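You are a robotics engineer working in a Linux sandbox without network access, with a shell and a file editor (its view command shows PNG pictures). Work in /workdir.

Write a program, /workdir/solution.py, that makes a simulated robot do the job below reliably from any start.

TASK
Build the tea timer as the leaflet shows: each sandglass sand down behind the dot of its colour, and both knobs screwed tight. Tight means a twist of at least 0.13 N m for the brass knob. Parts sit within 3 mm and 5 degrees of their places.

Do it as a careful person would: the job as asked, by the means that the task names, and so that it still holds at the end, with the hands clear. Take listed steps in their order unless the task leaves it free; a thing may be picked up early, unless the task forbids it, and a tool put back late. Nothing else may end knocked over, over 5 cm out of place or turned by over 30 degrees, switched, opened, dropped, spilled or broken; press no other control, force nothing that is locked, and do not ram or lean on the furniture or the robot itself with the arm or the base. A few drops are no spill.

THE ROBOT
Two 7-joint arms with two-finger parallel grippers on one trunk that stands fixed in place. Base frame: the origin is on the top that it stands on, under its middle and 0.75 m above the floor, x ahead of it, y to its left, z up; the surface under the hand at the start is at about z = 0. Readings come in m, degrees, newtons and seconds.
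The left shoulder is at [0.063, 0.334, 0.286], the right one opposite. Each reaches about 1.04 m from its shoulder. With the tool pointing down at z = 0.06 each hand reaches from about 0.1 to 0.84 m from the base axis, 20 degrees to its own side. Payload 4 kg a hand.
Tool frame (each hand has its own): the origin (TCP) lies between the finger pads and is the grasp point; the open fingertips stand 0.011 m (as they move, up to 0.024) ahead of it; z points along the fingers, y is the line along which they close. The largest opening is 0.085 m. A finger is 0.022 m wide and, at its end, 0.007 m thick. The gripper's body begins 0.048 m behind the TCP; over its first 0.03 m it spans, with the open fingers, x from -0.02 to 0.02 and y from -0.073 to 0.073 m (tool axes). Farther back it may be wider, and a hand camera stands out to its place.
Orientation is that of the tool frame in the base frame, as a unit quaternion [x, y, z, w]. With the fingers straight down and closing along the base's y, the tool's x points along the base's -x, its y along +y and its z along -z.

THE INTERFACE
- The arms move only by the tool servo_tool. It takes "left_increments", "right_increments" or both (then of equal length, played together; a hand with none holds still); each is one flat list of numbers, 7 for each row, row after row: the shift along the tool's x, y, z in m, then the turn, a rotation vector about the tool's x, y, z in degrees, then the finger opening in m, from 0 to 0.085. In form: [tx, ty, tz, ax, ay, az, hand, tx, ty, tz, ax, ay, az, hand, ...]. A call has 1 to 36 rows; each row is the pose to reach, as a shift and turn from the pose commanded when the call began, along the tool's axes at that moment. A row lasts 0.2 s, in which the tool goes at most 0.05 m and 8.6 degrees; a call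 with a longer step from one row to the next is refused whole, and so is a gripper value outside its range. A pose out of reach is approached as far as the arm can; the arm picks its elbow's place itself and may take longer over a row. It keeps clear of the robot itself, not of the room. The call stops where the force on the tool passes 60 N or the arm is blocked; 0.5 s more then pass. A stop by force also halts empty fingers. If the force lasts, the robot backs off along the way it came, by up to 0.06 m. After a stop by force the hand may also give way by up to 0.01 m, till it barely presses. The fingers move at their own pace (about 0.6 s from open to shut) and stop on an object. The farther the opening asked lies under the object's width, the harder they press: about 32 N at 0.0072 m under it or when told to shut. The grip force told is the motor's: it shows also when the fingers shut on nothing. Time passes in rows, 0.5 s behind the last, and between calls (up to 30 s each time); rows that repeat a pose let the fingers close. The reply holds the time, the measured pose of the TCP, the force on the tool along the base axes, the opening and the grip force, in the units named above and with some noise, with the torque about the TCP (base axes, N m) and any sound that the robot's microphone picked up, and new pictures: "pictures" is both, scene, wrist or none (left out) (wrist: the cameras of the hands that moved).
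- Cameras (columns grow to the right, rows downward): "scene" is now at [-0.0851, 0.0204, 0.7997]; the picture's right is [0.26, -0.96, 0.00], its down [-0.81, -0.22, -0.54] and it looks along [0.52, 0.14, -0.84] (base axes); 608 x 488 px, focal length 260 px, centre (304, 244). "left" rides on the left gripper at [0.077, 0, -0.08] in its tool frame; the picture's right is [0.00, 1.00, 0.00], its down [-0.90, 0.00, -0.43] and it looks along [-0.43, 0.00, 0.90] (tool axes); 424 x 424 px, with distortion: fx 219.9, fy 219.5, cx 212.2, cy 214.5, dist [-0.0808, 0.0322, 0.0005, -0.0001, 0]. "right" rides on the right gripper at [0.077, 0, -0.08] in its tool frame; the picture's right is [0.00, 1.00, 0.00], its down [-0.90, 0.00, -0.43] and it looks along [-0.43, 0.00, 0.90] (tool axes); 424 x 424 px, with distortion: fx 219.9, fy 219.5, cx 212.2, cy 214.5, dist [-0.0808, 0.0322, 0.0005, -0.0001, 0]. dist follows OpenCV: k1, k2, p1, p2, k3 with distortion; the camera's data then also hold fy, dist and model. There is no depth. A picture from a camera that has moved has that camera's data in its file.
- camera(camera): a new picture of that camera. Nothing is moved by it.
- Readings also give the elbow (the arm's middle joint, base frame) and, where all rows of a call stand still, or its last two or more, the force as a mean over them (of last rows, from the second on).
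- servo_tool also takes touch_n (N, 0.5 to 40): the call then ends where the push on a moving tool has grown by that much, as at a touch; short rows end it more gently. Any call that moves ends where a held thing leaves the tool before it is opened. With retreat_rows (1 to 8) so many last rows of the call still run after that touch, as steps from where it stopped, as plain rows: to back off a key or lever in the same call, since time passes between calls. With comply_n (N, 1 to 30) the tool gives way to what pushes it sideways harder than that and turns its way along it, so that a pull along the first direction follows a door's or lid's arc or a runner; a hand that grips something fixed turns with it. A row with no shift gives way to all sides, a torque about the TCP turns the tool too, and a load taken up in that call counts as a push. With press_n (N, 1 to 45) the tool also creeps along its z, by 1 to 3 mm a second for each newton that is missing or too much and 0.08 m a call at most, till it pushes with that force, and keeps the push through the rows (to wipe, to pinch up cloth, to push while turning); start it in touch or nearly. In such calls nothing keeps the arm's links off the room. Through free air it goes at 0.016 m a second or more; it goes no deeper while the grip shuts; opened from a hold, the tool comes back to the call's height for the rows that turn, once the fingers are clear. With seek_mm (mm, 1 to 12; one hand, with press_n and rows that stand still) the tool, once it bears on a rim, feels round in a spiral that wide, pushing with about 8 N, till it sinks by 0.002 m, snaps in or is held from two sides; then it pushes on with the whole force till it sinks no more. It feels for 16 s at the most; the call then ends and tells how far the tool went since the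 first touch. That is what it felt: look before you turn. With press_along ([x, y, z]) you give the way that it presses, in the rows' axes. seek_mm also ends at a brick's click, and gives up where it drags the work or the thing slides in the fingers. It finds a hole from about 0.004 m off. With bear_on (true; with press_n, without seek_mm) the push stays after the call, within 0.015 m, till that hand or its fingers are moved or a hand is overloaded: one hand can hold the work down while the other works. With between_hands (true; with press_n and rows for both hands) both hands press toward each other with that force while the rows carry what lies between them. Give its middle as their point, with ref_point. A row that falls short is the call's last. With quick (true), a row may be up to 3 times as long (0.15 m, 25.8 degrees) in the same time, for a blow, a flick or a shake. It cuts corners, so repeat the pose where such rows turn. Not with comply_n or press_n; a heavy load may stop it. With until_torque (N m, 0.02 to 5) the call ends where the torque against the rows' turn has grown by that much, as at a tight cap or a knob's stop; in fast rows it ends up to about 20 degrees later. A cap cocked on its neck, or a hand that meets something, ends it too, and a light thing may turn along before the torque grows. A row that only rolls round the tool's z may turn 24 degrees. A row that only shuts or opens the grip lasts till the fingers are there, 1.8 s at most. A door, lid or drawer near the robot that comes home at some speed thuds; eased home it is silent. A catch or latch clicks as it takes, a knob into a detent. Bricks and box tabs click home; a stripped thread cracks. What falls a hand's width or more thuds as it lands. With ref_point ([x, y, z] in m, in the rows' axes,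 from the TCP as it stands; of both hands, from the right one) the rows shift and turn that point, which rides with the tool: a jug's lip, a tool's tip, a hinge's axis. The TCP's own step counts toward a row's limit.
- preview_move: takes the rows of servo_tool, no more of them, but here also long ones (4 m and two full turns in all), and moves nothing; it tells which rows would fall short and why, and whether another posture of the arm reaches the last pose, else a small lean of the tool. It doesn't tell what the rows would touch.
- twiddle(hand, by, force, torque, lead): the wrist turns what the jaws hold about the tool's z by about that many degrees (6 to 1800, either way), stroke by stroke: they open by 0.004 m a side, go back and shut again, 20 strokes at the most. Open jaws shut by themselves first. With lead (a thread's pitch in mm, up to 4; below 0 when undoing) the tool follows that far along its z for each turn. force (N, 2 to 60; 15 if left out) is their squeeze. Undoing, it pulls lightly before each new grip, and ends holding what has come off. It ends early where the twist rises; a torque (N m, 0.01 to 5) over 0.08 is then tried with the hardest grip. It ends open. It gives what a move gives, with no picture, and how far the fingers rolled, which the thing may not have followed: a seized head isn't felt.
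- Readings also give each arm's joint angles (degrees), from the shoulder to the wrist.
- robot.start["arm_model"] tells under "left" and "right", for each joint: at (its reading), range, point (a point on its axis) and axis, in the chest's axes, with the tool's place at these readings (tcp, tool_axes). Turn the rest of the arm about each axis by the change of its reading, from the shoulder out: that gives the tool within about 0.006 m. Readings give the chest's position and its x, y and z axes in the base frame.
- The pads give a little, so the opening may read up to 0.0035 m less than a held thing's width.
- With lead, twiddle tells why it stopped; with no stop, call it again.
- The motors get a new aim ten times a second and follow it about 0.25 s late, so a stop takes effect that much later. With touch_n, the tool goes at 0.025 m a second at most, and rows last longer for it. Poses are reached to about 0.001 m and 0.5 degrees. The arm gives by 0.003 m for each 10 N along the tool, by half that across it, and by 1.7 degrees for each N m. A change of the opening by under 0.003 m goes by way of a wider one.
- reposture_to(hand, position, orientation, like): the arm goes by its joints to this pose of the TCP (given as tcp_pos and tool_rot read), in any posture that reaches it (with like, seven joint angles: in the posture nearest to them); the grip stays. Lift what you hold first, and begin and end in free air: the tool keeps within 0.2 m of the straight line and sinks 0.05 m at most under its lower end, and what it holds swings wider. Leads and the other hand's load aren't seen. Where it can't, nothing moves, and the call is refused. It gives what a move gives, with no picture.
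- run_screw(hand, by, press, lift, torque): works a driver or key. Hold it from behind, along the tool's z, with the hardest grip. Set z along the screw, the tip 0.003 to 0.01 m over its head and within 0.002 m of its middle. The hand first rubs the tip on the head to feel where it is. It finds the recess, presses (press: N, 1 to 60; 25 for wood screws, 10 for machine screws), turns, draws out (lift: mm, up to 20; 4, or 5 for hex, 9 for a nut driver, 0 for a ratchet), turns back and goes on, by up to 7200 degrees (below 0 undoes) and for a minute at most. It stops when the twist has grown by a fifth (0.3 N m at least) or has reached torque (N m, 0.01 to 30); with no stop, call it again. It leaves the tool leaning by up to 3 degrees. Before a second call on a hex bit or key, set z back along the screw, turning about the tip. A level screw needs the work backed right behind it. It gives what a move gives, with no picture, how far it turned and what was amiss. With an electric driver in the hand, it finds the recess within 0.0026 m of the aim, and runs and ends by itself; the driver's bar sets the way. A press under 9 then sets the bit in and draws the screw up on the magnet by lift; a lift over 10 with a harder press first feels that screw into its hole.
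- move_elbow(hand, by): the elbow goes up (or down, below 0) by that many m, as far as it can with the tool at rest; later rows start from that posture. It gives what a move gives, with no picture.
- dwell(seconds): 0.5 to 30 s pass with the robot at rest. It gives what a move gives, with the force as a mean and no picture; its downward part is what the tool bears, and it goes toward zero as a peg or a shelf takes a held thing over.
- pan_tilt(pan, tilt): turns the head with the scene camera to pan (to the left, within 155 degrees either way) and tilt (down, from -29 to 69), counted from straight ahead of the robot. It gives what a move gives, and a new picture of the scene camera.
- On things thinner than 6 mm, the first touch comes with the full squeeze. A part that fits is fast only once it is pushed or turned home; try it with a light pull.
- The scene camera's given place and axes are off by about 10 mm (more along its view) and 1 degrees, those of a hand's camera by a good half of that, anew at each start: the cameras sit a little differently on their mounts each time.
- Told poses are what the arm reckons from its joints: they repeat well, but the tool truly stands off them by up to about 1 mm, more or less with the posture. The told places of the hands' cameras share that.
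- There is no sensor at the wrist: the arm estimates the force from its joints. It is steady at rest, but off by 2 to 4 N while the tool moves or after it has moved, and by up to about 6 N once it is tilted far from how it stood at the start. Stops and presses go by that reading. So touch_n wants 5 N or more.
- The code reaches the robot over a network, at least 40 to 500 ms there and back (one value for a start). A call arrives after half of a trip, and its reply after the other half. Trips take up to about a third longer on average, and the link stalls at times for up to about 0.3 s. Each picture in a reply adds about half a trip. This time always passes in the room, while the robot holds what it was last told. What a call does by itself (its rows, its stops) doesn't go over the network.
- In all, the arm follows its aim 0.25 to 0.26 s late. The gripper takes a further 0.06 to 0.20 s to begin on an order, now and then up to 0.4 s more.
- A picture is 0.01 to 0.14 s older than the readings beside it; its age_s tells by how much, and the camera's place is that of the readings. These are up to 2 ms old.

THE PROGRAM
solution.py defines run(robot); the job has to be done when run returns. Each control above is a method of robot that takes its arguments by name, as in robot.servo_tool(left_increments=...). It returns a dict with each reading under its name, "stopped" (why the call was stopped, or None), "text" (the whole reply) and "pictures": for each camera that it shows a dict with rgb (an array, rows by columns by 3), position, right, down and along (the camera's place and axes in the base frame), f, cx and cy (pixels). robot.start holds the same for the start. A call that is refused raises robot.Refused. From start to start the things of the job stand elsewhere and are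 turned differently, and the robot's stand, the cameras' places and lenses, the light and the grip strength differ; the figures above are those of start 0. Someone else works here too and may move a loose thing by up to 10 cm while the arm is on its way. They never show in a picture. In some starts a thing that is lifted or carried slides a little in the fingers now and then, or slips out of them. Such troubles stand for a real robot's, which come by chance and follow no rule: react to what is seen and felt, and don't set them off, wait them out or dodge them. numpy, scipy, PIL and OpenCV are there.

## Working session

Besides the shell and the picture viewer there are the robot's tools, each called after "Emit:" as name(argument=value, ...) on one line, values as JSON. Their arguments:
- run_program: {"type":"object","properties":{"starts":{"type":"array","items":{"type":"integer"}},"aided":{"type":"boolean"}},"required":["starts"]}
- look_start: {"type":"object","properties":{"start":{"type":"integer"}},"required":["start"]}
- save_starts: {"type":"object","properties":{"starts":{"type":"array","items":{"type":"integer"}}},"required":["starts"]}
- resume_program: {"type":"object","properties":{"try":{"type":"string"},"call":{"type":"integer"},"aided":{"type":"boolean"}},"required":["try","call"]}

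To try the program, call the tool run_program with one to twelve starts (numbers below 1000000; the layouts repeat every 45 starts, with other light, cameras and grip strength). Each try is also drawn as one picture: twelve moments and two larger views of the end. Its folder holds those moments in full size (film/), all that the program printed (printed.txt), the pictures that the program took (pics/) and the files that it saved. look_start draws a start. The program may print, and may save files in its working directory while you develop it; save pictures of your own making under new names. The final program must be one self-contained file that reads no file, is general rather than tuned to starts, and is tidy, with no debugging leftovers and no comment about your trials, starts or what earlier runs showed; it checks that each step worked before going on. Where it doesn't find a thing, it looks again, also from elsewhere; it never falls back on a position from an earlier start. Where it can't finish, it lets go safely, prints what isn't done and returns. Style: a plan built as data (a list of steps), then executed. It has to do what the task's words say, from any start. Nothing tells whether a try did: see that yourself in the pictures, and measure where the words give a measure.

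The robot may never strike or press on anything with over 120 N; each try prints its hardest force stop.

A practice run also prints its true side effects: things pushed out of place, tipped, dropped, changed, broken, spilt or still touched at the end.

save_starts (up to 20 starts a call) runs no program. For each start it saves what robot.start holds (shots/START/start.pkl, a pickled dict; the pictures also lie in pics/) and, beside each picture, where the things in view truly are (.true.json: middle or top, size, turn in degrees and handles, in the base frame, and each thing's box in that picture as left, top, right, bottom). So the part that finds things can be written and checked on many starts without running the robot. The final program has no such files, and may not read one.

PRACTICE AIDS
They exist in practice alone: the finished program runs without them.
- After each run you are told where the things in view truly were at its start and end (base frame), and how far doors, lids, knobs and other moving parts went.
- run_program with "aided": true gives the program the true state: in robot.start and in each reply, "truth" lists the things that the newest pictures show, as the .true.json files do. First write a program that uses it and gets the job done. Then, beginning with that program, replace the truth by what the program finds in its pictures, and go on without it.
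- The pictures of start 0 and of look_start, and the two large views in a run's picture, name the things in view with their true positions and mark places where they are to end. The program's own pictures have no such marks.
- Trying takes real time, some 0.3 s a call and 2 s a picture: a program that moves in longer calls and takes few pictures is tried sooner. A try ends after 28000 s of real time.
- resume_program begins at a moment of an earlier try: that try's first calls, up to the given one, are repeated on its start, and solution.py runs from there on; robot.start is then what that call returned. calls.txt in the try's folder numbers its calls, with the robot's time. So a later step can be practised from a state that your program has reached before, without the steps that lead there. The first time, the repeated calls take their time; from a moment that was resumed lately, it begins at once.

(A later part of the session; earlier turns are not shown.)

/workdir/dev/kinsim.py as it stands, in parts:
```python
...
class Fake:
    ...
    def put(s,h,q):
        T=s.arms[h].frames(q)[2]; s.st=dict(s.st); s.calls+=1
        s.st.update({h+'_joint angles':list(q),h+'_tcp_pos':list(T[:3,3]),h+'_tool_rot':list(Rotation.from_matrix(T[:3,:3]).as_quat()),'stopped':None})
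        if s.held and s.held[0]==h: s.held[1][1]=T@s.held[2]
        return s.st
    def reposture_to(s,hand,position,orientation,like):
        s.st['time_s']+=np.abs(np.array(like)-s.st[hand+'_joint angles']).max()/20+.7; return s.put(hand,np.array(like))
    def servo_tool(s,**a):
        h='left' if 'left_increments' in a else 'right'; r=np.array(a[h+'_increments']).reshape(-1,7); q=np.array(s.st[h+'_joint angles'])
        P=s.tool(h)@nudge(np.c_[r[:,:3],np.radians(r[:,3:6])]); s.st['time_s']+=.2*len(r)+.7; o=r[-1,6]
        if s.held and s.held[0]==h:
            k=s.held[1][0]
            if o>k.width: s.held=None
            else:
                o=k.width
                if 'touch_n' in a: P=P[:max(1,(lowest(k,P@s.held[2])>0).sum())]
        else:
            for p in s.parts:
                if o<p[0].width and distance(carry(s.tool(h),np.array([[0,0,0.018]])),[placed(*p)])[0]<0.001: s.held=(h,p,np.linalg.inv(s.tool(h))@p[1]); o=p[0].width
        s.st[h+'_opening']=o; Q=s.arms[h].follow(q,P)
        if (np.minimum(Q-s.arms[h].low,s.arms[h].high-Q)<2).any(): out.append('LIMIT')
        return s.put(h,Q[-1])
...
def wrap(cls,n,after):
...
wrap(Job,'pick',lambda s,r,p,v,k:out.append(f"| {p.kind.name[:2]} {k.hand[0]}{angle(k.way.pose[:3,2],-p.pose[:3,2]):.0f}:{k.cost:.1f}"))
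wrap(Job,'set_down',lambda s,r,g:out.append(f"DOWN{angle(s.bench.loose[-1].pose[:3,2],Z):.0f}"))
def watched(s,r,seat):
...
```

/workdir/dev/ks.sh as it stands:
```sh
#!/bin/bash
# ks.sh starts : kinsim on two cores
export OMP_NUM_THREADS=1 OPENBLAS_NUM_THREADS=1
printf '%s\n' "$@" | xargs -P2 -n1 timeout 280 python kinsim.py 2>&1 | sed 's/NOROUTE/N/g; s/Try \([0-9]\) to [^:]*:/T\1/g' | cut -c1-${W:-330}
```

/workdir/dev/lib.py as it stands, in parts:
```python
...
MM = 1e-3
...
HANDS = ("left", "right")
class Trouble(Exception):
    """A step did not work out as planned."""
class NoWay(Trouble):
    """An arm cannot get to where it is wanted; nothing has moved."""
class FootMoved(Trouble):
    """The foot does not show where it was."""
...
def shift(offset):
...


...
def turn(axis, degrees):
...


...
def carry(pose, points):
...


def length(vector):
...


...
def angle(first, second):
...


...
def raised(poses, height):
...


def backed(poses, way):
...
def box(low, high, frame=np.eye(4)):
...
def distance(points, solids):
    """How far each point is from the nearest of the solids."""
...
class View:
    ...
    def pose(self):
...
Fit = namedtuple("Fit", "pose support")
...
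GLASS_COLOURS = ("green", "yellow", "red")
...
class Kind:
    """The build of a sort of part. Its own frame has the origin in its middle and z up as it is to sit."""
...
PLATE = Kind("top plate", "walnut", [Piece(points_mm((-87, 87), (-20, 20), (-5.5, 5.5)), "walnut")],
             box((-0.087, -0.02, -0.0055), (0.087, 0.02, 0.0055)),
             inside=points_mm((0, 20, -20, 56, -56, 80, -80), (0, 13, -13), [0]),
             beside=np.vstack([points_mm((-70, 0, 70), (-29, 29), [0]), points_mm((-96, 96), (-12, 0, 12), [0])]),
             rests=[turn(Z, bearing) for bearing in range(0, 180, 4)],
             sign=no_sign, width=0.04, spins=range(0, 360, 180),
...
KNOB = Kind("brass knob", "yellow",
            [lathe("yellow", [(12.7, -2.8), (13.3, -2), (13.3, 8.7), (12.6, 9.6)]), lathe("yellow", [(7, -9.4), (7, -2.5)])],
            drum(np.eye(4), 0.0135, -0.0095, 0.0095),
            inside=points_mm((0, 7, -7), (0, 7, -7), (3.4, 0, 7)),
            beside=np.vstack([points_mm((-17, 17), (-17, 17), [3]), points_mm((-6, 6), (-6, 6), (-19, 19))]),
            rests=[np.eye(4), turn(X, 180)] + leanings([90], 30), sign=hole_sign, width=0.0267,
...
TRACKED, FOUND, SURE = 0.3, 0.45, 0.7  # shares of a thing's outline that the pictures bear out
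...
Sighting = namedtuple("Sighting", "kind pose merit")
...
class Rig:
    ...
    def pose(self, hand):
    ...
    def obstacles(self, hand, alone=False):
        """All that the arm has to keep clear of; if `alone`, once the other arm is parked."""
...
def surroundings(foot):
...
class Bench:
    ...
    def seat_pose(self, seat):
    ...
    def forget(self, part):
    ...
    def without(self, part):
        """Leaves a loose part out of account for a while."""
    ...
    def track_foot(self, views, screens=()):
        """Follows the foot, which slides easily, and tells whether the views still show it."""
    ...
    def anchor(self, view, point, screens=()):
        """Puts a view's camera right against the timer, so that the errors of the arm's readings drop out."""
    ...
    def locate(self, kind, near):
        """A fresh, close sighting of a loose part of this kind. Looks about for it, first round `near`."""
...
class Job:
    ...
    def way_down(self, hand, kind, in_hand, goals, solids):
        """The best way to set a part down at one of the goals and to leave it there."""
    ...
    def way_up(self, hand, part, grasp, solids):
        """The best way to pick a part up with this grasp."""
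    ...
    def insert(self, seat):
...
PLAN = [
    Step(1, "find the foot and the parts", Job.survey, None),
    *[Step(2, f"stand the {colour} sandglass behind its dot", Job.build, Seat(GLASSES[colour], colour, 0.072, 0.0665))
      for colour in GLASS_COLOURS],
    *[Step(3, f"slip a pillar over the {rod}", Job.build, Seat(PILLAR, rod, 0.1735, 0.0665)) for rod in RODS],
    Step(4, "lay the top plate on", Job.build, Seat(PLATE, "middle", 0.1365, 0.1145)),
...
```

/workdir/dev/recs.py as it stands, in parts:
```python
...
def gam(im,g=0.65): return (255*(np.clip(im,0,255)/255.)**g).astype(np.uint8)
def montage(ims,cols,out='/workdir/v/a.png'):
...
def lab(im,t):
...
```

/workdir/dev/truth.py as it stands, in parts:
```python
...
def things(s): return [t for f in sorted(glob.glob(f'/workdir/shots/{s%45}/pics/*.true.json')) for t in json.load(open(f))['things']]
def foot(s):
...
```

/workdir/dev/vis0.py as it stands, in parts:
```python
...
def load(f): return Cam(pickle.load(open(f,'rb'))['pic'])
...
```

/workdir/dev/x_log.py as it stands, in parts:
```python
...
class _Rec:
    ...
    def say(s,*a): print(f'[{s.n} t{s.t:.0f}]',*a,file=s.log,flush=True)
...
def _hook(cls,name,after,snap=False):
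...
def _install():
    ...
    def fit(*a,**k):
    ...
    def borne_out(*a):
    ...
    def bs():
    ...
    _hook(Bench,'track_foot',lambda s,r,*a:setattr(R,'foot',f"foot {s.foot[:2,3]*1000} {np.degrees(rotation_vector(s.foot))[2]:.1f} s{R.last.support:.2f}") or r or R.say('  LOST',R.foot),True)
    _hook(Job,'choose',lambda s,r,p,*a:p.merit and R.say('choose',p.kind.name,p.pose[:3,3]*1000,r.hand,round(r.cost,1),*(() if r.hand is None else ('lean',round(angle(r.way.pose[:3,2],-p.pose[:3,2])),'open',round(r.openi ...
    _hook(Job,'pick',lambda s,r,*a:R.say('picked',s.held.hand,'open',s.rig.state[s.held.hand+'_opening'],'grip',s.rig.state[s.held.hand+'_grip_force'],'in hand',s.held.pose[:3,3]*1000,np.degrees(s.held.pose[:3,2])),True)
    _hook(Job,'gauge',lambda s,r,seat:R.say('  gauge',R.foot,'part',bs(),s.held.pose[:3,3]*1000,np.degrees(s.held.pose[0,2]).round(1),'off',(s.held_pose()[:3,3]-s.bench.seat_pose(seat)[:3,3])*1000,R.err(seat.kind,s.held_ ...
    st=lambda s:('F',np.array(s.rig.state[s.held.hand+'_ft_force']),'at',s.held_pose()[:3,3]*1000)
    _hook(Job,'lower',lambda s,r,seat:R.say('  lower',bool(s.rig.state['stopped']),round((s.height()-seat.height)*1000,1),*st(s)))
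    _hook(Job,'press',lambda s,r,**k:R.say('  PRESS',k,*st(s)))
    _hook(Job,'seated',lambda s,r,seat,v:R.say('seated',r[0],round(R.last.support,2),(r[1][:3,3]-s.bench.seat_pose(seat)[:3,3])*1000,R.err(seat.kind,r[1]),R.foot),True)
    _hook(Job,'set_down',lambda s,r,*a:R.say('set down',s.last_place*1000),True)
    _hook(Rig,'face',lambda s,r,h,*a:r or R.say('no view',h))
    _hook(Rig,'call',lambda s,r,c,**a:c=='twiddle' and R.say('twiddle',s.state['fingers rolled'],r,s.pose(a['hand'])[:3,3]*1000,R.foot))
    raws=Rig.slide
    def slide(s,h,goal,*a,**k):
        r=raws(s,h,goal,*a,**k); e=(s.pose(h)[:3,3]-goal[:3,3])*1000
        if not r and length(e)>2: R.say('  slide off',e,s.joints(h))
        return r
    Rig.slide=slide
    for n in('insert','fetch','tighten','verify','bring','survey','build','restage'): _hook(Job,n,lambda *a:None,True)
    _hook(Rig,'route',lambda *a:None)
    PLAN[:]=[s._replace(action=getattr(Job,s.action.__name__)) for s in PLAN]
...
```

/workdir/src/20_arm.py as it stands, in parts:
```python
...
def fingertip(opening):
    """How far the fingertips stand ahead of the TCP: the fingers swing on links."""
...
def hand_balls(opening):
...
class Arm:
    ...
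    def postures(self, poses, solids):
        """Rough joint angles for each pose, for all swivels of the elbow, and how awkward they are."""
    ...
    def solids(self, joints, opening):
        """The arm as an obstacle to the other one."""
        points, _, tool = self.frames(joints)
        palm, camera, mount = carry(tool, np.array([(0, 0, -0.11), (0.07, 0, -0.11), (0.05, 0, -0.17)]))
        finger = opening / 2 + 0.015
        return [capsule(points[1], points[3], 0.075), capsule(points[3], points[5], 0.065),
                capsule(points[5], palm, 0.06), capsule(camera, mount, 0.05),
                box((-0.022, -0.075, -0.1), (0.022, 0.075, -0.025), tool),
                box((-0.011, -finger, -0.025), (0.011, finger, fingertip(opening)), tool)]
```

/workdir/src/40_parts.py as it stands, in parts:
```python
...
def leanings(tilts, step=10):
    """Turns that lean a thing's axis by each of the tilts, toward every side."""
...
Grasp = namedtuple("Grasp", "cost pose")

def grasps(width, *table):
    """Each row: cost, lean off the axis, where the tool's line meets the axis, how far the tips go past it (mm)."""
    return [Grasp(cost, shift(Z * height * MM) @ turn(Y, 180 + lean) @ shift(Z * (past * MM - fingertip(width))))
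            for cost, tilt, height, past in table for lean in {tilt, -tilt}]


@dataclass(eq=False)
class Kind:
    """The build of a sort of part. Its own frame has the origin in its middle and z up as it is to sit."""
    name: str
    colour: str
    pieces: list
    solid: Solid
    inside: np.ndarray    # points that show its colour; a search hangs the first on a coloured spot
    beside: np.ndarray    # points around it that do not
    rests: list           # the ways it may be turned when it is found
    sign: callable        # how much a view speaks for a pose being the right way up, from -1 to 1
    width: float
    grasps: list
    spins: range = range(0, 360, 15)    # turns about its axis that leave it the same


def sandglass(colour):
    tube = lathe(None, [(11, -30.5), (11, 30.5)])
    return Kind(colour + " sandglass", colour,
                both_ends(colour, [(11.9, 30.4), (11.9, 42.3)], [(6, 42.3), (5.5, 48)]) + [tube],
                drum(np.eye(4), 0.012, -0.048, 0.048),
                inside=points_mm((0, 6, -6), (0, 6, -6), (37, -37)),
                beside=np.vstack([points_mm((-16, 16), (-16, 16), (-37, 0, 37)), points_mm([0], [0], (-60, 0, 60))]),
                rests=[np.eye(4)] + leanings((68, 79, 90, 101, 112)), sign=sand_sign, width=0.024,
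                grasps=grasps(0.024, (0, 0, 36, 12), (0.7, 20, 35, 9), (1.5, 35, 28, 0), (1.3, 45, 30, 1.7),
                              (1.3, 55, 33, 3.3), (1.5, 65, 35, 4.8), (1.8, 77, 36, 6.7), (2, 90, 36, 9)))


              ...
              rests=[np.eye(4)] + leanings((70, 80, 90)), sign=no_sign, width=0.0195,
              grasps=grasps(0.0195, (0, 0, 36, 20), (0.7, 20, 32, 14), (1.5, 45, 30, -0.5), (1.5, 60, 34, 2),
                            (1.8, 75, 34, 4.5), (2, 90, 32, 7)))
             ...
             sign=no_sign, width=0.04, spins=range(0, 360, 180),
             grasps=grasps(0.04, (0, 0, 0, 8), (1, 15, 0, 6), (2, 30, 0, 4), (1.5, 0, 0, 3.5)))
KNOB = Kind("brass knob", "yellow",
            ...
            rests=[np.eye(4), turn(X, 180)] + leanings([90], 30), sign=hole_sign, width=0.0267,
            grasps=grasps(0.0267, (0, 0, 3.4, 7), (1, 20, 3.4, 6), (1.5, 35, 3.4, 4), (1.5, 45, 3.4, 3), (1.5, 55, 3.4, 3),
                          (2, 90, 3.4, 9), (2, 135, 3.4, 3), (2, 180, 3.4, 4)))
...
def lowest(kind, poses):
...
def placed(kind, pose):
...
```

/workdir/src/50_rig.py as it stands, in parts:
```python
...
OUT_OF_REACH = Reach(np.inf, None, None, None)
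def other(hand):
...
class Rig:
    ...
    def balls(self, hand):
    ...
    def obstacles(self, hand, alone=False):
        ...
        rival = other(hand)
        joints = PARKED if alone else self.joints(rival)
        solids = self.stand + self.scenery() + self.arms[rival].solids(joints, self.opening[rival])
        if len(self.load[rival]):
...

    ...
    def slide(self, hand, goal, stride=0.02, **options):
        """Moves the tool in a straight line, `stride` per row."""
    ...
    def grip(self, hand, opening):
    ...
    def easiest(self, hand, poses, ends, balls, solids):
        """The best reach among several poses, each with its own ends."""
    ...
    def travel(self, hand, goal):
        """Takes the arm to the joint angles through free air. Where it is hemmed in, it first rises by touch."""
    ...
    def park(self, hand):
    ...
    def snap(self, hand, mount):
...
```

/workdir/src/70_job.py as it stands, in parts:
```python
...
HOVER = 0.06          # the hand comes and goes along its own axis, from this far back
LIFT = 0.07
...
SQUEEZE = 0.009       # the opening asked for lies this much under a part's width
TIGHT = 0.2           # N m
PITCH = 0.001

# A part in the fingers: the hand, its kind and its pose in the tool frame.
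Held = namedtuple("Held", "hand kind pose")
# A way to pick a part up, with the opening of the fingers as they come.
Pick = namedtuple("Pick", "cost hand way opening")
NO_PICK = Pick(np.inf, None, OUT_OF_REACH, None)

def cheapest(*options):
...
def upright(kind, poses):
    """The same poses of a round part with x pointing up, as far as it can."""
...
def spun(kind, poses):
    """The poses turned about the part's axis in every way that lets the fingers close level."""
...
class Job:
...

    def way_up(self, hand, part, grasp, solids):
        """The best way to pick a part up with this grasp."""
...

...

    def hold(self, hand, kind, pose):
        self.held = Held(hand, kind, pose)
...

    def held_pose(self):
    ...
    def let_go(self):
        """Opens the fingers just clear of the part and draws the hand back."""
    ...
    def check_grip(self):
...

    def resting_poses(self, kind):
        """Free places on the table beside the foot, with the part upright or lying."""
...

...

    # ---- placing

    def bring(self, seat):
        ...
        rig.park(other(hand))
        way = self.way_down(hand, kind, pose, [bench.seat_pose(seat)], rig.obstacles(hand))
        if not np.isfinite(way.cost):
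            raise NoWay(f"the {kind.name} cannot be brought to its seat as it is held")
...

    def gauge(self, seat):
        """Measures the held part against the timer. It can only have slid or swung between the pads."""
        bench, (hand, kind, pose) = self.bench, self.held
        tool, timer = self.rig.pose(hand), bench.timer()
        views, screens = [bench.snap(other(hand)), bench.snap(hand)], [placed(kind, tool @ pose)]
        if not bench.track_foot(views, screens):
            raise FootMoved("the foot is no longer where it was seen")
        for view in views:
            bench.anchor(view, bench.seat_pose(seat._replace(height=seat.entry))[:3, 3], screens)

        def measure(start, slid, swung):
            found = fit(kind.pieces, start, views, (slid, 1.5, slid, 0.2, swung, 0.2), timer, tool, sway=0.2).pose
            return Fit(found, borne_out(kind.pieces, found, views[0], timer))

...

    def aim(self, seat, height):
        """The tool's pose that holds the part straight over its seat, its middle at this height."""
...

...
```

```bash
cd /workdir/dev && cat > t26.py <<'E'
from kinsim import *
from builtins import print
lean=lambda g:np.degrees(np.arctan2(g.pose[0,2],-g.pose[2,2]))
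f=lambda cs:' '.join(f'{c:4.1f}' for c in cs).replace('inf','  -')
for n in map(int,sys.argv[1:]):
    F=Fake(n); job=Job(F,PLAN); b=job.bench; rig=job.rig
    b.foot=F.foot; b.colours=GLASS_COLOURS; b.room=surroundings(b.foot); b.unseen=[]
    k=PLATE if n==17 else KNOB; G=sorted(k.grasps,key=lean)
    if n in(4,17): print('                ',' '.join(f'{lean(g):4.0f}' for g in G))
    b.built={x.seat[:2]:x.seat for x in PLAN[1:7 if k is KNOB else 6]}
    for kk,P in F.parts:
        if kk is k and (k is PLATE or P[2,2]<0.9):
            b.loose=[Sighting(a,Q,1) for a,Q in F.parts if a is KNOB and Q is not P]
            print(n,P[:3,3],P[:2,2 if k is KNOB else 0].round(1)+0)
            for h in HANDS: print('  up',h[0],'         ',f(job.way_up(h,Sighting(k,P,0),g,rig.obstacles(h,True)).cost-g.cost for g in G))
    if n in(4,17,26):
      for st in PLAN[7:9] if k is KNOB else PLAN[6:7]:
        for h in HANDS: print('  down',st.seat.post[0],h[0],'     ',f(job.way_down(h,k,np.linalg.inv(g.pose),[b.seat_pose(st.seat)],rig.obstacles(h,True)).cost for g in G))
E
OMP_NUM_THREADS=1 python t26.py 17 4 104 21 121 26 126 31 131 41 141
```

```text
                  -30  -15    0    0   15   30
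17 [ 0.18 -0.35  0.02] [ 0.2 -1. ]
  up l              -    -    -    -    -    -
  up r              -    -    -    -    -    -
  down m l        2.2  0.5  0.4  0.4  0.4  2.0
  down m r        0.6  0.6  1.9  1.8  0.9  0.6
                 -180 -135  -90  -55  -45  -35  -20    0   20   35   45   55   90  135  180
4 [ 0.28 -0.03  0.01] [0.1 1. ]
  up l              -  1.7    -    -    -    -    -    -    -    -    -    -    -  3.9    -
  up r              -    -    -    -    -    -    -    -    -    -    -    -    -    -    -
  down l l          -    -  2.2  0.7  0.4  0.3  0.4  1.9  0.4  0.4  0.5  0.7  1.4    -    -
  down l r          -    -    -  1.3  0.2  0.2  0.1  0.2  0.2  0.3  0.7  2.3    -    -    -
  down r l          -    -    -  1.3  0.6  0.3  0.3  0.6  0.3  0.4  0.4  0.7    -    -    -
  down r r          -    -  2.2  2.6  0.6  0.2  0.1  0.1  0.3  0.3  0.7  2.9  1.9    -    -
104 [ 0.28 -0.03  0.01] [-0.1 -1. ]
  up l              -    -    -  0.7  2.5    -    -    -    -    -  1.8  0.9    -    -    -
  up r              -    -    -    -    -    -    -    -    -    -    -    -    -    -    -
21 [ 0.33 -0.33  0.01] [ 0.1 -1. ]
  up l              -  1.2  1.9    -    -    -    -    -    -    -    -    -  2.9    -    -
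  up r              -  2.8    -  1.9  1.6    -    -    -    -  0.7  1.0  1.6    -    -    -
121 [ 0.33 -0.33  0.01] [-0.1  1. ]
  up l              -    -  2.5  1.8    -    -    -    -    -    -  1.2  1.2  1.1    -    -
  up r              -  1.1    -  3.7    -    -    -    -    -    -  2.6  3.5    -  1.7    -
26 [ 0.33 -0.33  0.01] [0. 1.]
  up l              -    -  2.3  1.0    -    -    -    -    -  4.8  1.1  1.0  1.4    -    -
  up r              -  1.3    -  2.3    -    -    -    -    -  5.6  2.2  2.9    -  1.8    -
  down l l          -    -  2.0  0.6  0.2  0.2  0.2  0.5  0.5  0.5  0.5  0.6  1.5    -    -
  down l r          -    -    -  2.4  0.3  0.2  0.2  0.2  0.3  0.4  0.6  1.9    -    -    -
  down r l          -    -    -  0.6  0.3  0.3  0.3  0.5  0.4  0.4  0.7  0.9    -    -    -
  down r r          -    -  2.3  1.5  1.0  0.3  0.2  0.8  0.4  0.4  0.4  0.6  3.2    -    -
126 [ 0.33 -0.33  0.01] [ 0. -1.]
  up l              -  1.2  2.3    -    -    -    -    -    -    -    -    -  3.0  3.6    -
  up r              -  2.3    -  2.1  1.7    -    -    -    -  0.9  1.2  1.7    -  4.4    -
31 [ 0.34 -0.13  0.01] [ 0. -1.]
  up l              -    -    -    -    -    -    -    -    -    -    -    -    -    -    -
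  up r              -    -    -    -    -    -    -    -    -    -    -    -    -    -    -
131 [ 0.34 -0.13  0.01] [0. 1.]
  up l              -    -    -    -    -    -    -    -    -    -    -    -    -    -    -
  up r              -    -    -    -    -    -    -    -    -    -    -    -    -    -    -
41 [ 0.33 -0.14  0.01] [-0.3 -1. ]
  up l              -    -  1.6    -    -    -    -    -    -    -    -    -  2.4    -    -
  up r              -    -  4.2    -    -    -    -    -    -    -    -    -  3.8    -    -
141 [ 0.33 -0.14  0.01] [0.3 1. ]
  up l              -    -  2.0    -    -    -    -    -    -    -    -    -  2.0    -    -
  up r              -    -  3.2    -    -    -    -    -    -    -    -    -  4.4    -    -
```

```bash
cd /workdir && python - <<'E'
import glob,cv2,sys,json
sys.path.insert(0,'dev')
from recs import *
import truth
ims=[]
for s in (31,41,4,17):
    im=cv2.imread(glob.glob(f'shots/{s}/pics/*scene.png')[0])[...,::-1]
    T=json.load(open(glob.glob(f'shots/{s}/pics/*scene*.true.json')[0]))['things']
    ts=[t for t in T if (t['name']=='brass knob' and t['tilt']>50) or (s==17 and 'plate' in t['name'])]
    if not ts: ts=[t for t in T if 'knob' in t['name']]
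    b=[v for k,v in ts[0].items() if 'box' in k][0]; cx,cy=int((b[0]+b[2])/2),int((b[1]+b[3])/2)
    im=cv2.copyMakeBorder(np.ascontiguousarray(im),70,70,70,70,0)[cy:cy+140,cx:cx+140]
    ims.append(lab(gam(cv2.resize(im,None,fx=3,fy=3,interpolation=cv2.INTER_CUBIC)),s))
    print(s,truth.foot(s),{(t['name'][-6:],tuple(t['centre']),t['yaw'],t['tilt']) for t in truth.things(s) if 'knob' in t['name'] and t['tilt']>50})
montage(ims,4)
E
```

```text
31 [0.295 0.    0.   ] {('s knob', (0.337, -0.13, 0.013), -180.0, 90)}
41 [0.295 0.    0.   ] {('s knob', (0.327, -0.143, 0.013), 163.0, 90)}
4 [0.295 0.1   0.   ] {('s knob', (0.283, -0.029, 0.014), -4.0, 90)}
17 [ 0.245 -0.1    0.   ] set()
```

View /workdir/v/a.png

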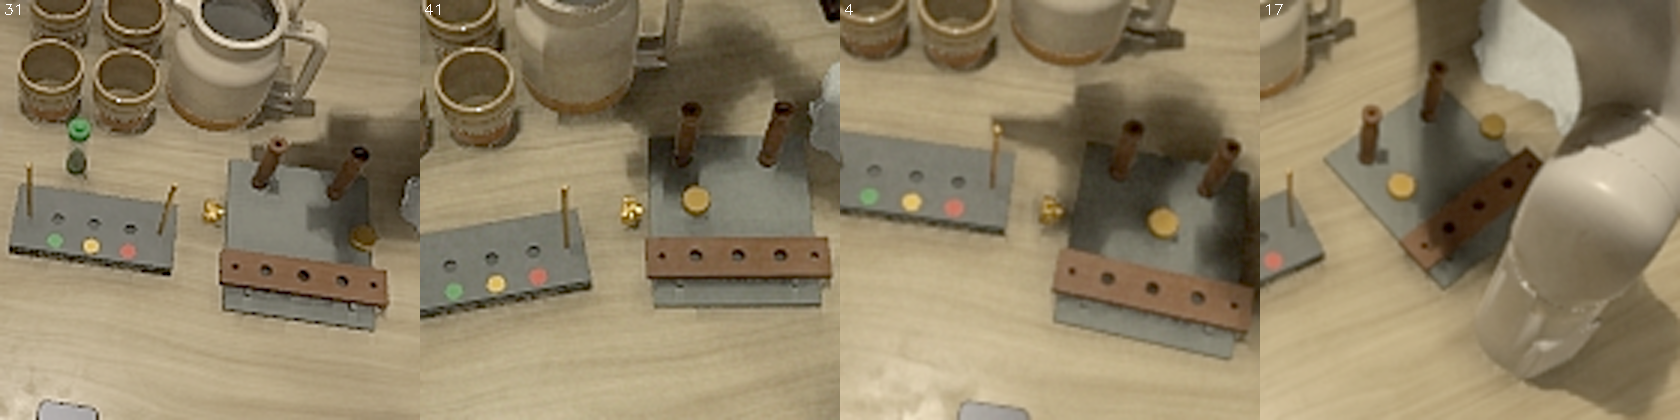

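```bash
cd /workdir && python - <<'E'
def sub(f,a,b,n=1):
    s=open(f).read(); assert s.count(a)>=1,(f,a); open(f,'w').write(s.replace(a,b) if n==0 else s.replace(a,b,n))
def between(f,a,b,new):
    s=open(f).read(); i=s.index(a); j=s.index(b,i); open(f,'w').write(s[:i]+new+s[j:])
f='src/20_arm.py'
sub(f,'''        finger = opening / 2 + 0.015
''','''        fingers = [box((-0.011, opening / 2, -0.025), (0.011, opening / 2 + 0.015, fingertip(opening)), tool @ turn(Z, side))
                   for side in (0, 180)]
''')
sub(f,'''                box((-0.022, -0.075, -0.1), (0.022, 0.075, -0.025), tool),
                box((-0.011, -finger, -0.025), (0.011, finger, fingertip(opening)), tool)]''','''                box((-0.022, -0.075, -0.1), (0.022, 0.075, -0.025), tool), *fingers]''')
f='src/40_parts.py'
between(f,"def grasps(width","@dataclass",'''def grasps(width, *table, offset=0):
    """Each row: cost, lean off the axis, where the tool's line meets the axis, how far the tips go past it (mm)."""
    return [Grasp(cost, shift((offset * MM, 0, height * MM)) @ turn(Y, 180 + lean) @ shift(Z * (past * MM - fingertip(width))))
            for cost, tilt, height, past in table for lean in {tilt, -tilt}]


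''')
sub(f,'''    grasps: list
''','''    grasps: list          # those that will do for building it in
    holds: list           # those that only get it off the table
''')
between(f,"                grasps=grasps(0.024,","\n\nGLASSES",'''                grasps=grasps(0.024, (0, 0, 36, 12), (0.7, 20, 35, 9), (2, 35, 32, 4)),
                holds=grasps(0.024, (0, 90, -36, 9), (0.7, 72, -36, 6), (0.7, 108, -36, 6), (1.5, 55, -36, 3.5),
                             (1.5, 125, -36, 3.5), (2.5, 90, -8, 9), (3, 70, -8, 6), (3, 110, -8, 6)))
''')
between(f,"              grasps=grasps(0.0195,","PLATE = ",'''              grasps=grasps(0.0195, (0, 0, 36, 20), (0.7, 20, 32, 14), (2, 35, 32, 6)),
              holds=grasps(0.0195, (0, 90, -34, 7), (0.7, 72, -34, 4), (0.7, 108, -34, 4), (2, 90, -5, 7)))
''')
sub(f,"(2, 30, 0, 4), (1.5, 0, 0, 3.5)))","(2, 30, 0, 4), (1.5, 0, 0, 3.5)),\n             holds=[grasp for offset in (35, -35, 60, -60)\n                    for grasp in grasps(0.04, (0, 0, 0, 7), (0.5, 15, 0, 6), (1, 30, 0, 4), offset=offset)])")
between(f,"            grasps=grasps(0.0267,","KINDS = ",'''            grasps=grasps(0.0267, (0, 0, 3.4, 7), (1, 20, 3.4, 6), (2, 35, 3.4, 4), (2.5, 55, 3.4, 4)),
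            holds=grasps(0.0267, (0, 90, 3.4, 8), (0.3, 108, 3.4, 6), (0.8, 125, 3.4, 4), (1, 72, 3.4, 6),
                         (1, 160, 3.4, 3), (1.5, 180, 3.4, 4)))
''')
sub('src/50_rig.py',"solids(joints, self.opening[rival])",'solids(joints, self.state[rival + "_opening"])')
f='src/70_job.py'
between(f,"    def way_up(","    def hold(",'''    def way_to_seat(self, hand, in_hand, seat):
        return self.way_down(hand, seat.kind, in_hand, [self.bench.seat_pose(seat)], self.rig.obstacles(hand, alone=True))

    def way_up(self, hand, part, grasp):
        """The best way to pick a part up with this grasp, from above."""
        tools, best = spun(part.kind, [part.pose]) @ grasp.pose, NO_PICK
        tools, solids = tools[angle(tools[:, :3, 2], -Z) < 40], self.rig.obstacles(hand, alone=True)
        for extra, opening in ((0, part.kind.width + 0.018), (1.5, part.kind.width + 0.008)):
            if len(tools) and extra < best.cost - 1:
                way = self.rig.easiest(hand, tools, [backed(tools, HOVER), raised(tools, LIFT)], hand_balls(opening), solids)
                best = cheapest(best, Pick(way.cost + extra + grasp.cost, hand, way, opening, False))
        return best

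    def choose(self, part, seat):
        """The best pick: one that takes the part straight to its seat, or else any that gets it off the table."""
        best = NO_PICK
        with self.bench.without(part):
            for grasp, hand in itertools.product(part.kind.grasps, HANDS):
                pick = self.way_up(hand, part, grasp) if grasp.cost + 1 < best.cost else NO_PICK
                if pick.cost < best.cost:
                    down = self.way_to_seat(hand, np.linalg.inv(grasp.pose), seat)
                    best = cheapest(best, pick._replace(cost=pick.cost + down.cost, direct=True))
            for grasp, hand in itertools.product(part.kind.holds, HANDS):
                if grasp.cost + DETOUR < best.cost:
                    pick = self.way_up(hand, part, grasp)
                    best = cheapest(best, pick._replace(cost=pick.cost + DETOUR))
        if not best.hand:
            raise NoWay(f"no hand can take the {part.kind.name} as it lies")
        return best

    def close_on(self, hand, kind, tool, leeway):
        """Moves the open fingers in by touch and shuts them. They may stop short by the leeway."""
        rig, opening = self.rig, self.rig.opening[hand]
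        rig.slide(hand, backed(tool, 0.04))
        if rig.slide(hand, tool, 0.003, touch_n=7):
            rig.slide(hand, backed(rig.pose(hand), 0.002))
        if length(rig.pose(hand)[:3, 3] - tool[:3, 3]) > leeway or abs(rig.grip(hand, kind.width - SQUEEZE) - kind.width) > 0.005:
            rig.grip(hand, opening)
            rig.slide(hand, backed(rig.pose(hand), HOVER), 0.008)
            raise Trouble(f"the fingers did not get round the {kind.name}")

    def pick(self, part, views, pick):
        rig, bench, hand, kind = self.rig, self.bench, pick.hand, part.kind
        rig.park(other(hand))
        rig.grip(hand, pick.opening)
        rig.travel(hand, pick.way.ends[0])
        self.last_place = part.pose[:3, 3]
        with bench.without(part):
            view, solids = bench.snap(hand), bench.solids()
        if fit(kind.pieces, part.pose, [view], (2, 2, 1, 0.3, 0.3, 1), solids, spans=(3, 2)).support < 0.2:
            raise Trouble(f"the {kind.name} is no longer where it was seen")
        again = fit(kind.pieces, part.pose, views + [view], (2, 2, 2, 0.01, 0.01, 0.01), solids, spans=(3, 2, 2))
        self.close_on(hand, kind, shift(again.pose[:3, 3] - part.pose[:3, 3]) @ pick.way.pose, 0.009)
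        bench.forget(part)
        bench.unused.remove(kind)
        self.hold(hand, kind, np.linalg.inv(rig.pose(hand)) @ upright(kind, again.pose))
        rig.slide(hand, raised(rig.pose(hand), 0.02), 0.004)
        rig.slide(hand, raised(rig.pose(hand), LIFT - 0.02))
        self.check_grip()

''')
between(f,"    def resting_poses(","    # ---- placing",'''    def measure(self, views):
        """Finds anew how the part sits between the pads, where it can only have slid or swung. The first view decides."""
        hand, kind, pose = self.held
        tool, timer = self.rig.pose(hand), self.bench.timer()

        def fitted(start, slid, swung):
            found = fit(kind.pieces, start, views, (slid, 1.5, slid, 0.2, swung, 0.2), timer, tool, sway=0.2).pose
            return Fit(found, borne_out(kind.pieces, found, views[0], timer))

        found = fitted(tool @ pose, 3, 1 if kind is KNOB else 3)
        if found.support < 0.55:
            starts = [raised(tool, -sunk) @ turn(Y, swung) @ pose for sunk in (0, 0.007) for swung in range(-35, 36, 7)]
            wide = max((fitted(start, 6, 8) for start in starts), key=lambda found: found.support)
            found = wide if wide.support > max(found.support + 0.15, FOUND) else found
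        if found.support > 0.25:
            self.hold(hand, kind, np.linalg.inv(tool) @ found.pose)

    def meeting(self, seat):
        """The ways of the giving and of the taking hand to a place in the air where the part can pass between them."""
        rig, (giver, kind, pose) = self.rig, self.held
        taker, room = other(giver), rig.stand + rig.scenery()
        grasp = min(kind.grasps, key=lambda grasp: grasp.cost + self.way_to_seat(taker, np.linalg.inv(grasp.pose), seat).cost)
        places = np.array([shift(point) @ leaning for point in MEETING_POINTS for leaning in leanings((20, 45, 65, 90), 30)])
        parts = places[:, None] @ turn(Z, kind.spins)
        gives, takes = parts @ np.linalg.inv(pose), parts @ grasp.pose
        rough = sum(rig.arms[hand].postures(tools[:, ::2], room)[1].min((1, 2)) for hand, tools in ((giver, gives), (taker, takes)))
        best = (OUT_OF_REACH, OUT_OF_REACH)
        for i in np.argsort(rough)[:20]:
            give = rig.easiest(giver, gives[i], [backed(gives[i], HOVER)], rig.balls(giver), room)
            if give.cost < best[0].cost + best[1].cost:
                arm = [solid for joints in (give.joints, *give.ends) for solid in rig.arms[giver].solids(joints, kind.width)]
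                take = rig.easiest(taker, takes[i], [backed(takes[i], HOVER)], hand_balls(kind.width + 0.012), room + arm)
                best = min(best, (give, take), key=lambda pair: pair[0].cost + pair[1].cost)
        if not np.isfinite(best[1].cost):
            raise NoWay(f"the hands cannot pass the {kind.name} between them")
        return best

    def hand_over(self, seat):
        """Passes the part to the other hand, which takes it the way its seat needs."""
        rig, (giver, kind, pose) = self.rig, self.held
        taker, (give, take) = other(giver), self.meeting(seat)
        rig.park(taker)
        rig.travel(giver, give.joints)
        rig.grip(taker, kind.width + 0.012)
        rig.travel(taker, take.ends[0])
        self.check_grip()
        self.measure([self.bench.snap(taker)])
        self.close_on(taker, kind, self.held_pose() @ np.linalg.inv(give.pose @ pose) @ take.pose, 0.004)
        in_hand = np.linalg.inv(rig.pose(taker)) @ self.held_pose()
        self.let_go()
        self.bench.unused.remove(kind)
        self.hold(taker, kind, in_hand @ turn(Z, np.degrees(np.arctan2(in_hand[1, 0], in_hand[1, 1])) * -1))
        self.check_grip()

    def put_aside(self):
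        """Sets a part that is still in the fingers down on a free place beside the foot, upright or lying."""
        if not self.held:
            return
        rig, bench, (hand, kind, pose) = self.rig, self.bench, self.held
        rests = [np.eye(4)] + ([] if kind is PLATE else leanings([90], 45))
        spots = [bench.foot @ shift((x, y, 0)) for x in (-0.085, 0.085) for y in (0, 0.05, -0.05)]
        goals = np.array([spot @ raised(rest, -lowest(kind, rest)) @ turn(Z, 90) for spot in spots for rest in rests])
        goals = goals[distance(carry(goals, kind.inside), rig.stand + bench.solids()[1:]).min(-1) > 0.025]
        way = self.way_down(hand, kind, pose, goals, rig.obstacles(hand, alone=True)) if len(goals) else OUT_OF_REACH
        if not np.isfinite(way.cost):
            raise NoWay(f"there is no place to put the {kind.name} down")
        rig.park(other(hand))
        rig.travel(hand, way.ends[0])
        self.check_grip()
        rig.slide(hand, raised(way.pose, 0.025))
        rig.slide(hand, raised(way.pose, -0.01), 0.0015, touch_n=6)
        self.check_grip()
        bench.loose.append(Sighting(kind, self.held_pose(), 0.0))
        self.let_go()

    def fetch(self, seat):
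        """Gets a part into a hand that can bring it to its seat."""
        part, views = self.bench.locate(seat.kind, self.last_place)
        pick = self.choose(part, seat)
        self.pick(part, views, pick)
        if not pick.direct:
            self.hand_over(seat)

''')
between(f,"    def gauge(","    def aim(",'''    def gauge(self, seat):
        """Measures the held part against the timer, with the cameras of both hands."""
        bench, (hand, kind, _) = self.bench, self.held
        views, screens = [bench.snap(other(hand)), bench.snap(hand)], [placed(kind, self.held_pose())]
        if not bench.track_foot(views, screens):
            raise FootMoved("the foot is no longer where it was seen")
        for view in views:
            bench.anchor(view, bench.seat_pose(seat._replace(height=seat.entry))[:3, 3], screens)
        self.measure(views)
        return views

''')
sub(f,'''        way = self.way_down(hand, kind, pose, [bench.seat_pose(seat)], rig.obstacles(hand))
''','''        way = self.way_to_seat(hand, pose, seat)
''')
sub(f,'''# A way to pick a part up, with the opening of the fingers as they come.
Pick = namedtuple("Pick", "cost hand way opening")
NO_PICK = Pick(np.inf, None, OUT_OF_REACH, None)''','''# A way to pick a part up, the opening of the fingers as they come, and whether that grasp suits the seat.
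Pick = namedtuple("Pick", "cost hand way opening direct")
NO_PICK = Pick(np.inf, None, OUT_OF_REACH, None, False)''')
sub(f,"PITCH = 0.001\n","PITCH = 0.001\nDETOUR = 6.0          # the cost of a pass from hand to hand\nMEETING_POINTS = ((0.3, 0, 0.27), (0.38, 0, 0.34))\n")
sub(f,"np.degrees(np.arctan2(in_hand[1, 0], in_hand[1, 1])) * -1","-np.degrees(np.arctan2(in_hand[1, 0], in_hand[1, 1]))")
f='dev/x_log.py'
sub(f,"    _hook(Job,'set_down',lambda s,r,*a:R.say('set down',s.last_place*1000),True)\n","    _hook(Job,'hand_over',lambda s,r,*a:R.say('handed over',s.held.hand,bs(),'open',s.rig.state[s.held.hand+'_opening'],s.held.pose[:3,3]*1000,np.degrees(s.held.pose[:3,2])),True)\n    _hook(Job,'let_go',lambda s,r,*a:R.say('  let go',s.last_place*1000))\n")
sub(f,",'restage'",",'put_aside','measure'")
f='dev/kinsim.py'
sub(f,'''wrap(Job,'set_down',lambda s,r,g:out.append(f"DOWN{angle(s.bench.loose[-1].pose[:3,2],Z):.0f}"))''','''wrap(Job,'meeting',lambda s,r,g:out.append(f"PASS {r[0].cost:.1f}+{r[1].cost:.1f}"))''')
between(f,"        if s.held and s.held[0]==h:\n            k=","        s.st[h+'_opening']=o",'''        if s.held and s.held[0]==h:
            k=s.held[1][0]
            if o>k.width:
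                p=s.held[1]; s.held=(other(h),p,np.linalg.inv(s.tool(other(h)))@p[1]) if s.st[other(h)+'_opening']==k.width else None
            else:
                o=k.width
                if 'touch_n' in a: P=P[:max(1,(lowest(k,P@s.held[2])>0).sum())]
        else:
            for p in s.parts:
                if o<p[0].width and distance(carry(s.tool(h),np.array([[0,0,0.018]])),[placed(*p)])[0]<0.001: s.held=s.held or (h,p,np.linalg.inv(s.tool(h))@p[1]); o=p[0].width
''')
E
python build.py dev/x_log.py && cd dev && ./ks.sh 11 17 31 41 4 19 38 141
```

```text
1575 lines
17 | gr l35:4.2 w25/45/60 | ye l20:1.1 w25/45/45 | re r20:1.5 w30/45/35 | pi l0:0.4 w25/58/40 | pi l20:1.8 w25/70/60 | to l30:8.5 PASS 0.7+0.4 w25/45/20 | br l0:0.5 w25/45/60 | br l20:1.5 w21/70/40 || 290c 770s 15cpu
11 | gr r0:0.4 w21/70/55 | ye r0:0.6 w30/58/55 | re r90:6.3 PASS 0.3+0.4 w21/58/35 | pi l20:1.2 w21/45/40 | pi l0:0.5 w25/70/60 | to l0:2.1 w25/45/20 | br l20:1.4 N N w30/70/70 | br l0:0.5 w21/70/80 || 283c 720s 15cpu
31 | gr l0:0.6 w30/45/5 | ye r0:0.5 w25/58/10 | re r0:0.6 w25/58/55 | pi l20:1.2 w25/45/20 | pi l0:0.7 w25/70/60 | to l0:0.4 w30/70/80 | br l72:7.3 [T1 the hands cannot pass the brass knob between them.] | br l90:7.1 PASS 0.1+2.4 w21/58/55 | br l0:0.8 w30/70/50 || 289c 739s 18cpu
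41 | gr r0:0.5 w25/58/25 | ye r0:0.5 w25/70/55 | re r0:0.6 w25/70/55 | pi l0:1.1 w25/58/40 | pi l0:0.7 w25/70/60 | to l0:0.4 w30/70/80 | br l72:7.3 [T1 the hands cannot pass the brass knob between them.] | br l90:7.1 PASS 0.1+2.4 w21/58/55 | br l0:0.8 w30/70/50 || 296c 739s 17cpu
4 | gr r0:0.5 w25/58/25 | ye r20:1.3 w25/58/10 | re r20:1.6 w25/58/25 | pi r0:0.7 w25/70/40 | pi l0:0.5 w25/70/60 | to l0:1.2 N w30/45/20 | br l108:6.5 PASS 0.6+1.7 w21/70/55 | br l0:0.5 w25/70/45 || 257c 658s 16cpu
19 [T1 no hand can take the green sandglass as it lies.] | ye r0:0.5 w25/70/30 | re r90:6.4 PASS 0.6+0.4 w30/45/15 | gr r90:6.3 PASS 0.7+0.4 w30/45/5 | pi l0:1.0 w25/58/40 | pi l0:0.5 w25/70/60 | to l0:0.4 w30/70/80 | br l0:1.4 w21/45/55 | br l0:0.5 w21/70/55 || 284c 734s 18cpu
141 | gr r0:0.5 w25/58/25 | ye r0:0.5 w25/70/55 | re r0:0.6 w25/70/55 | pi l0:1.1 w25/58/40 | pi l0:0.7 w25/70/60 | to l0:0.4 w30/70/80 | br l108:6.6 PASS 0.6+1.7 w21/70/55 | br l0:0.4 w25/70/60 || 272c 680s 16cpu
38 | gr r90:6.9 PASS 0.4+0.4 w30/45/5 | ye r0:0.4 w25/58/10 | re r90:6.2 PASS 0.6+0.4 N w30/70/45 | pi l0:1.0 w25/58/40 | pi l0:0.5 w25/70/60 | to l0:0.4 w30/70/80 | br l0:0.6 w30/70/50 | br l0:0.5 w25/70/45 || 280c 692s 20cpu
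```

```bash
cd /workdir
cd dev; (W=420 nice -n 19 ./ks.sh $(seq 0 44) > /tmp/ks_all.txt 2>&1 &) ; sleep 1
```

```text
(no output)
```

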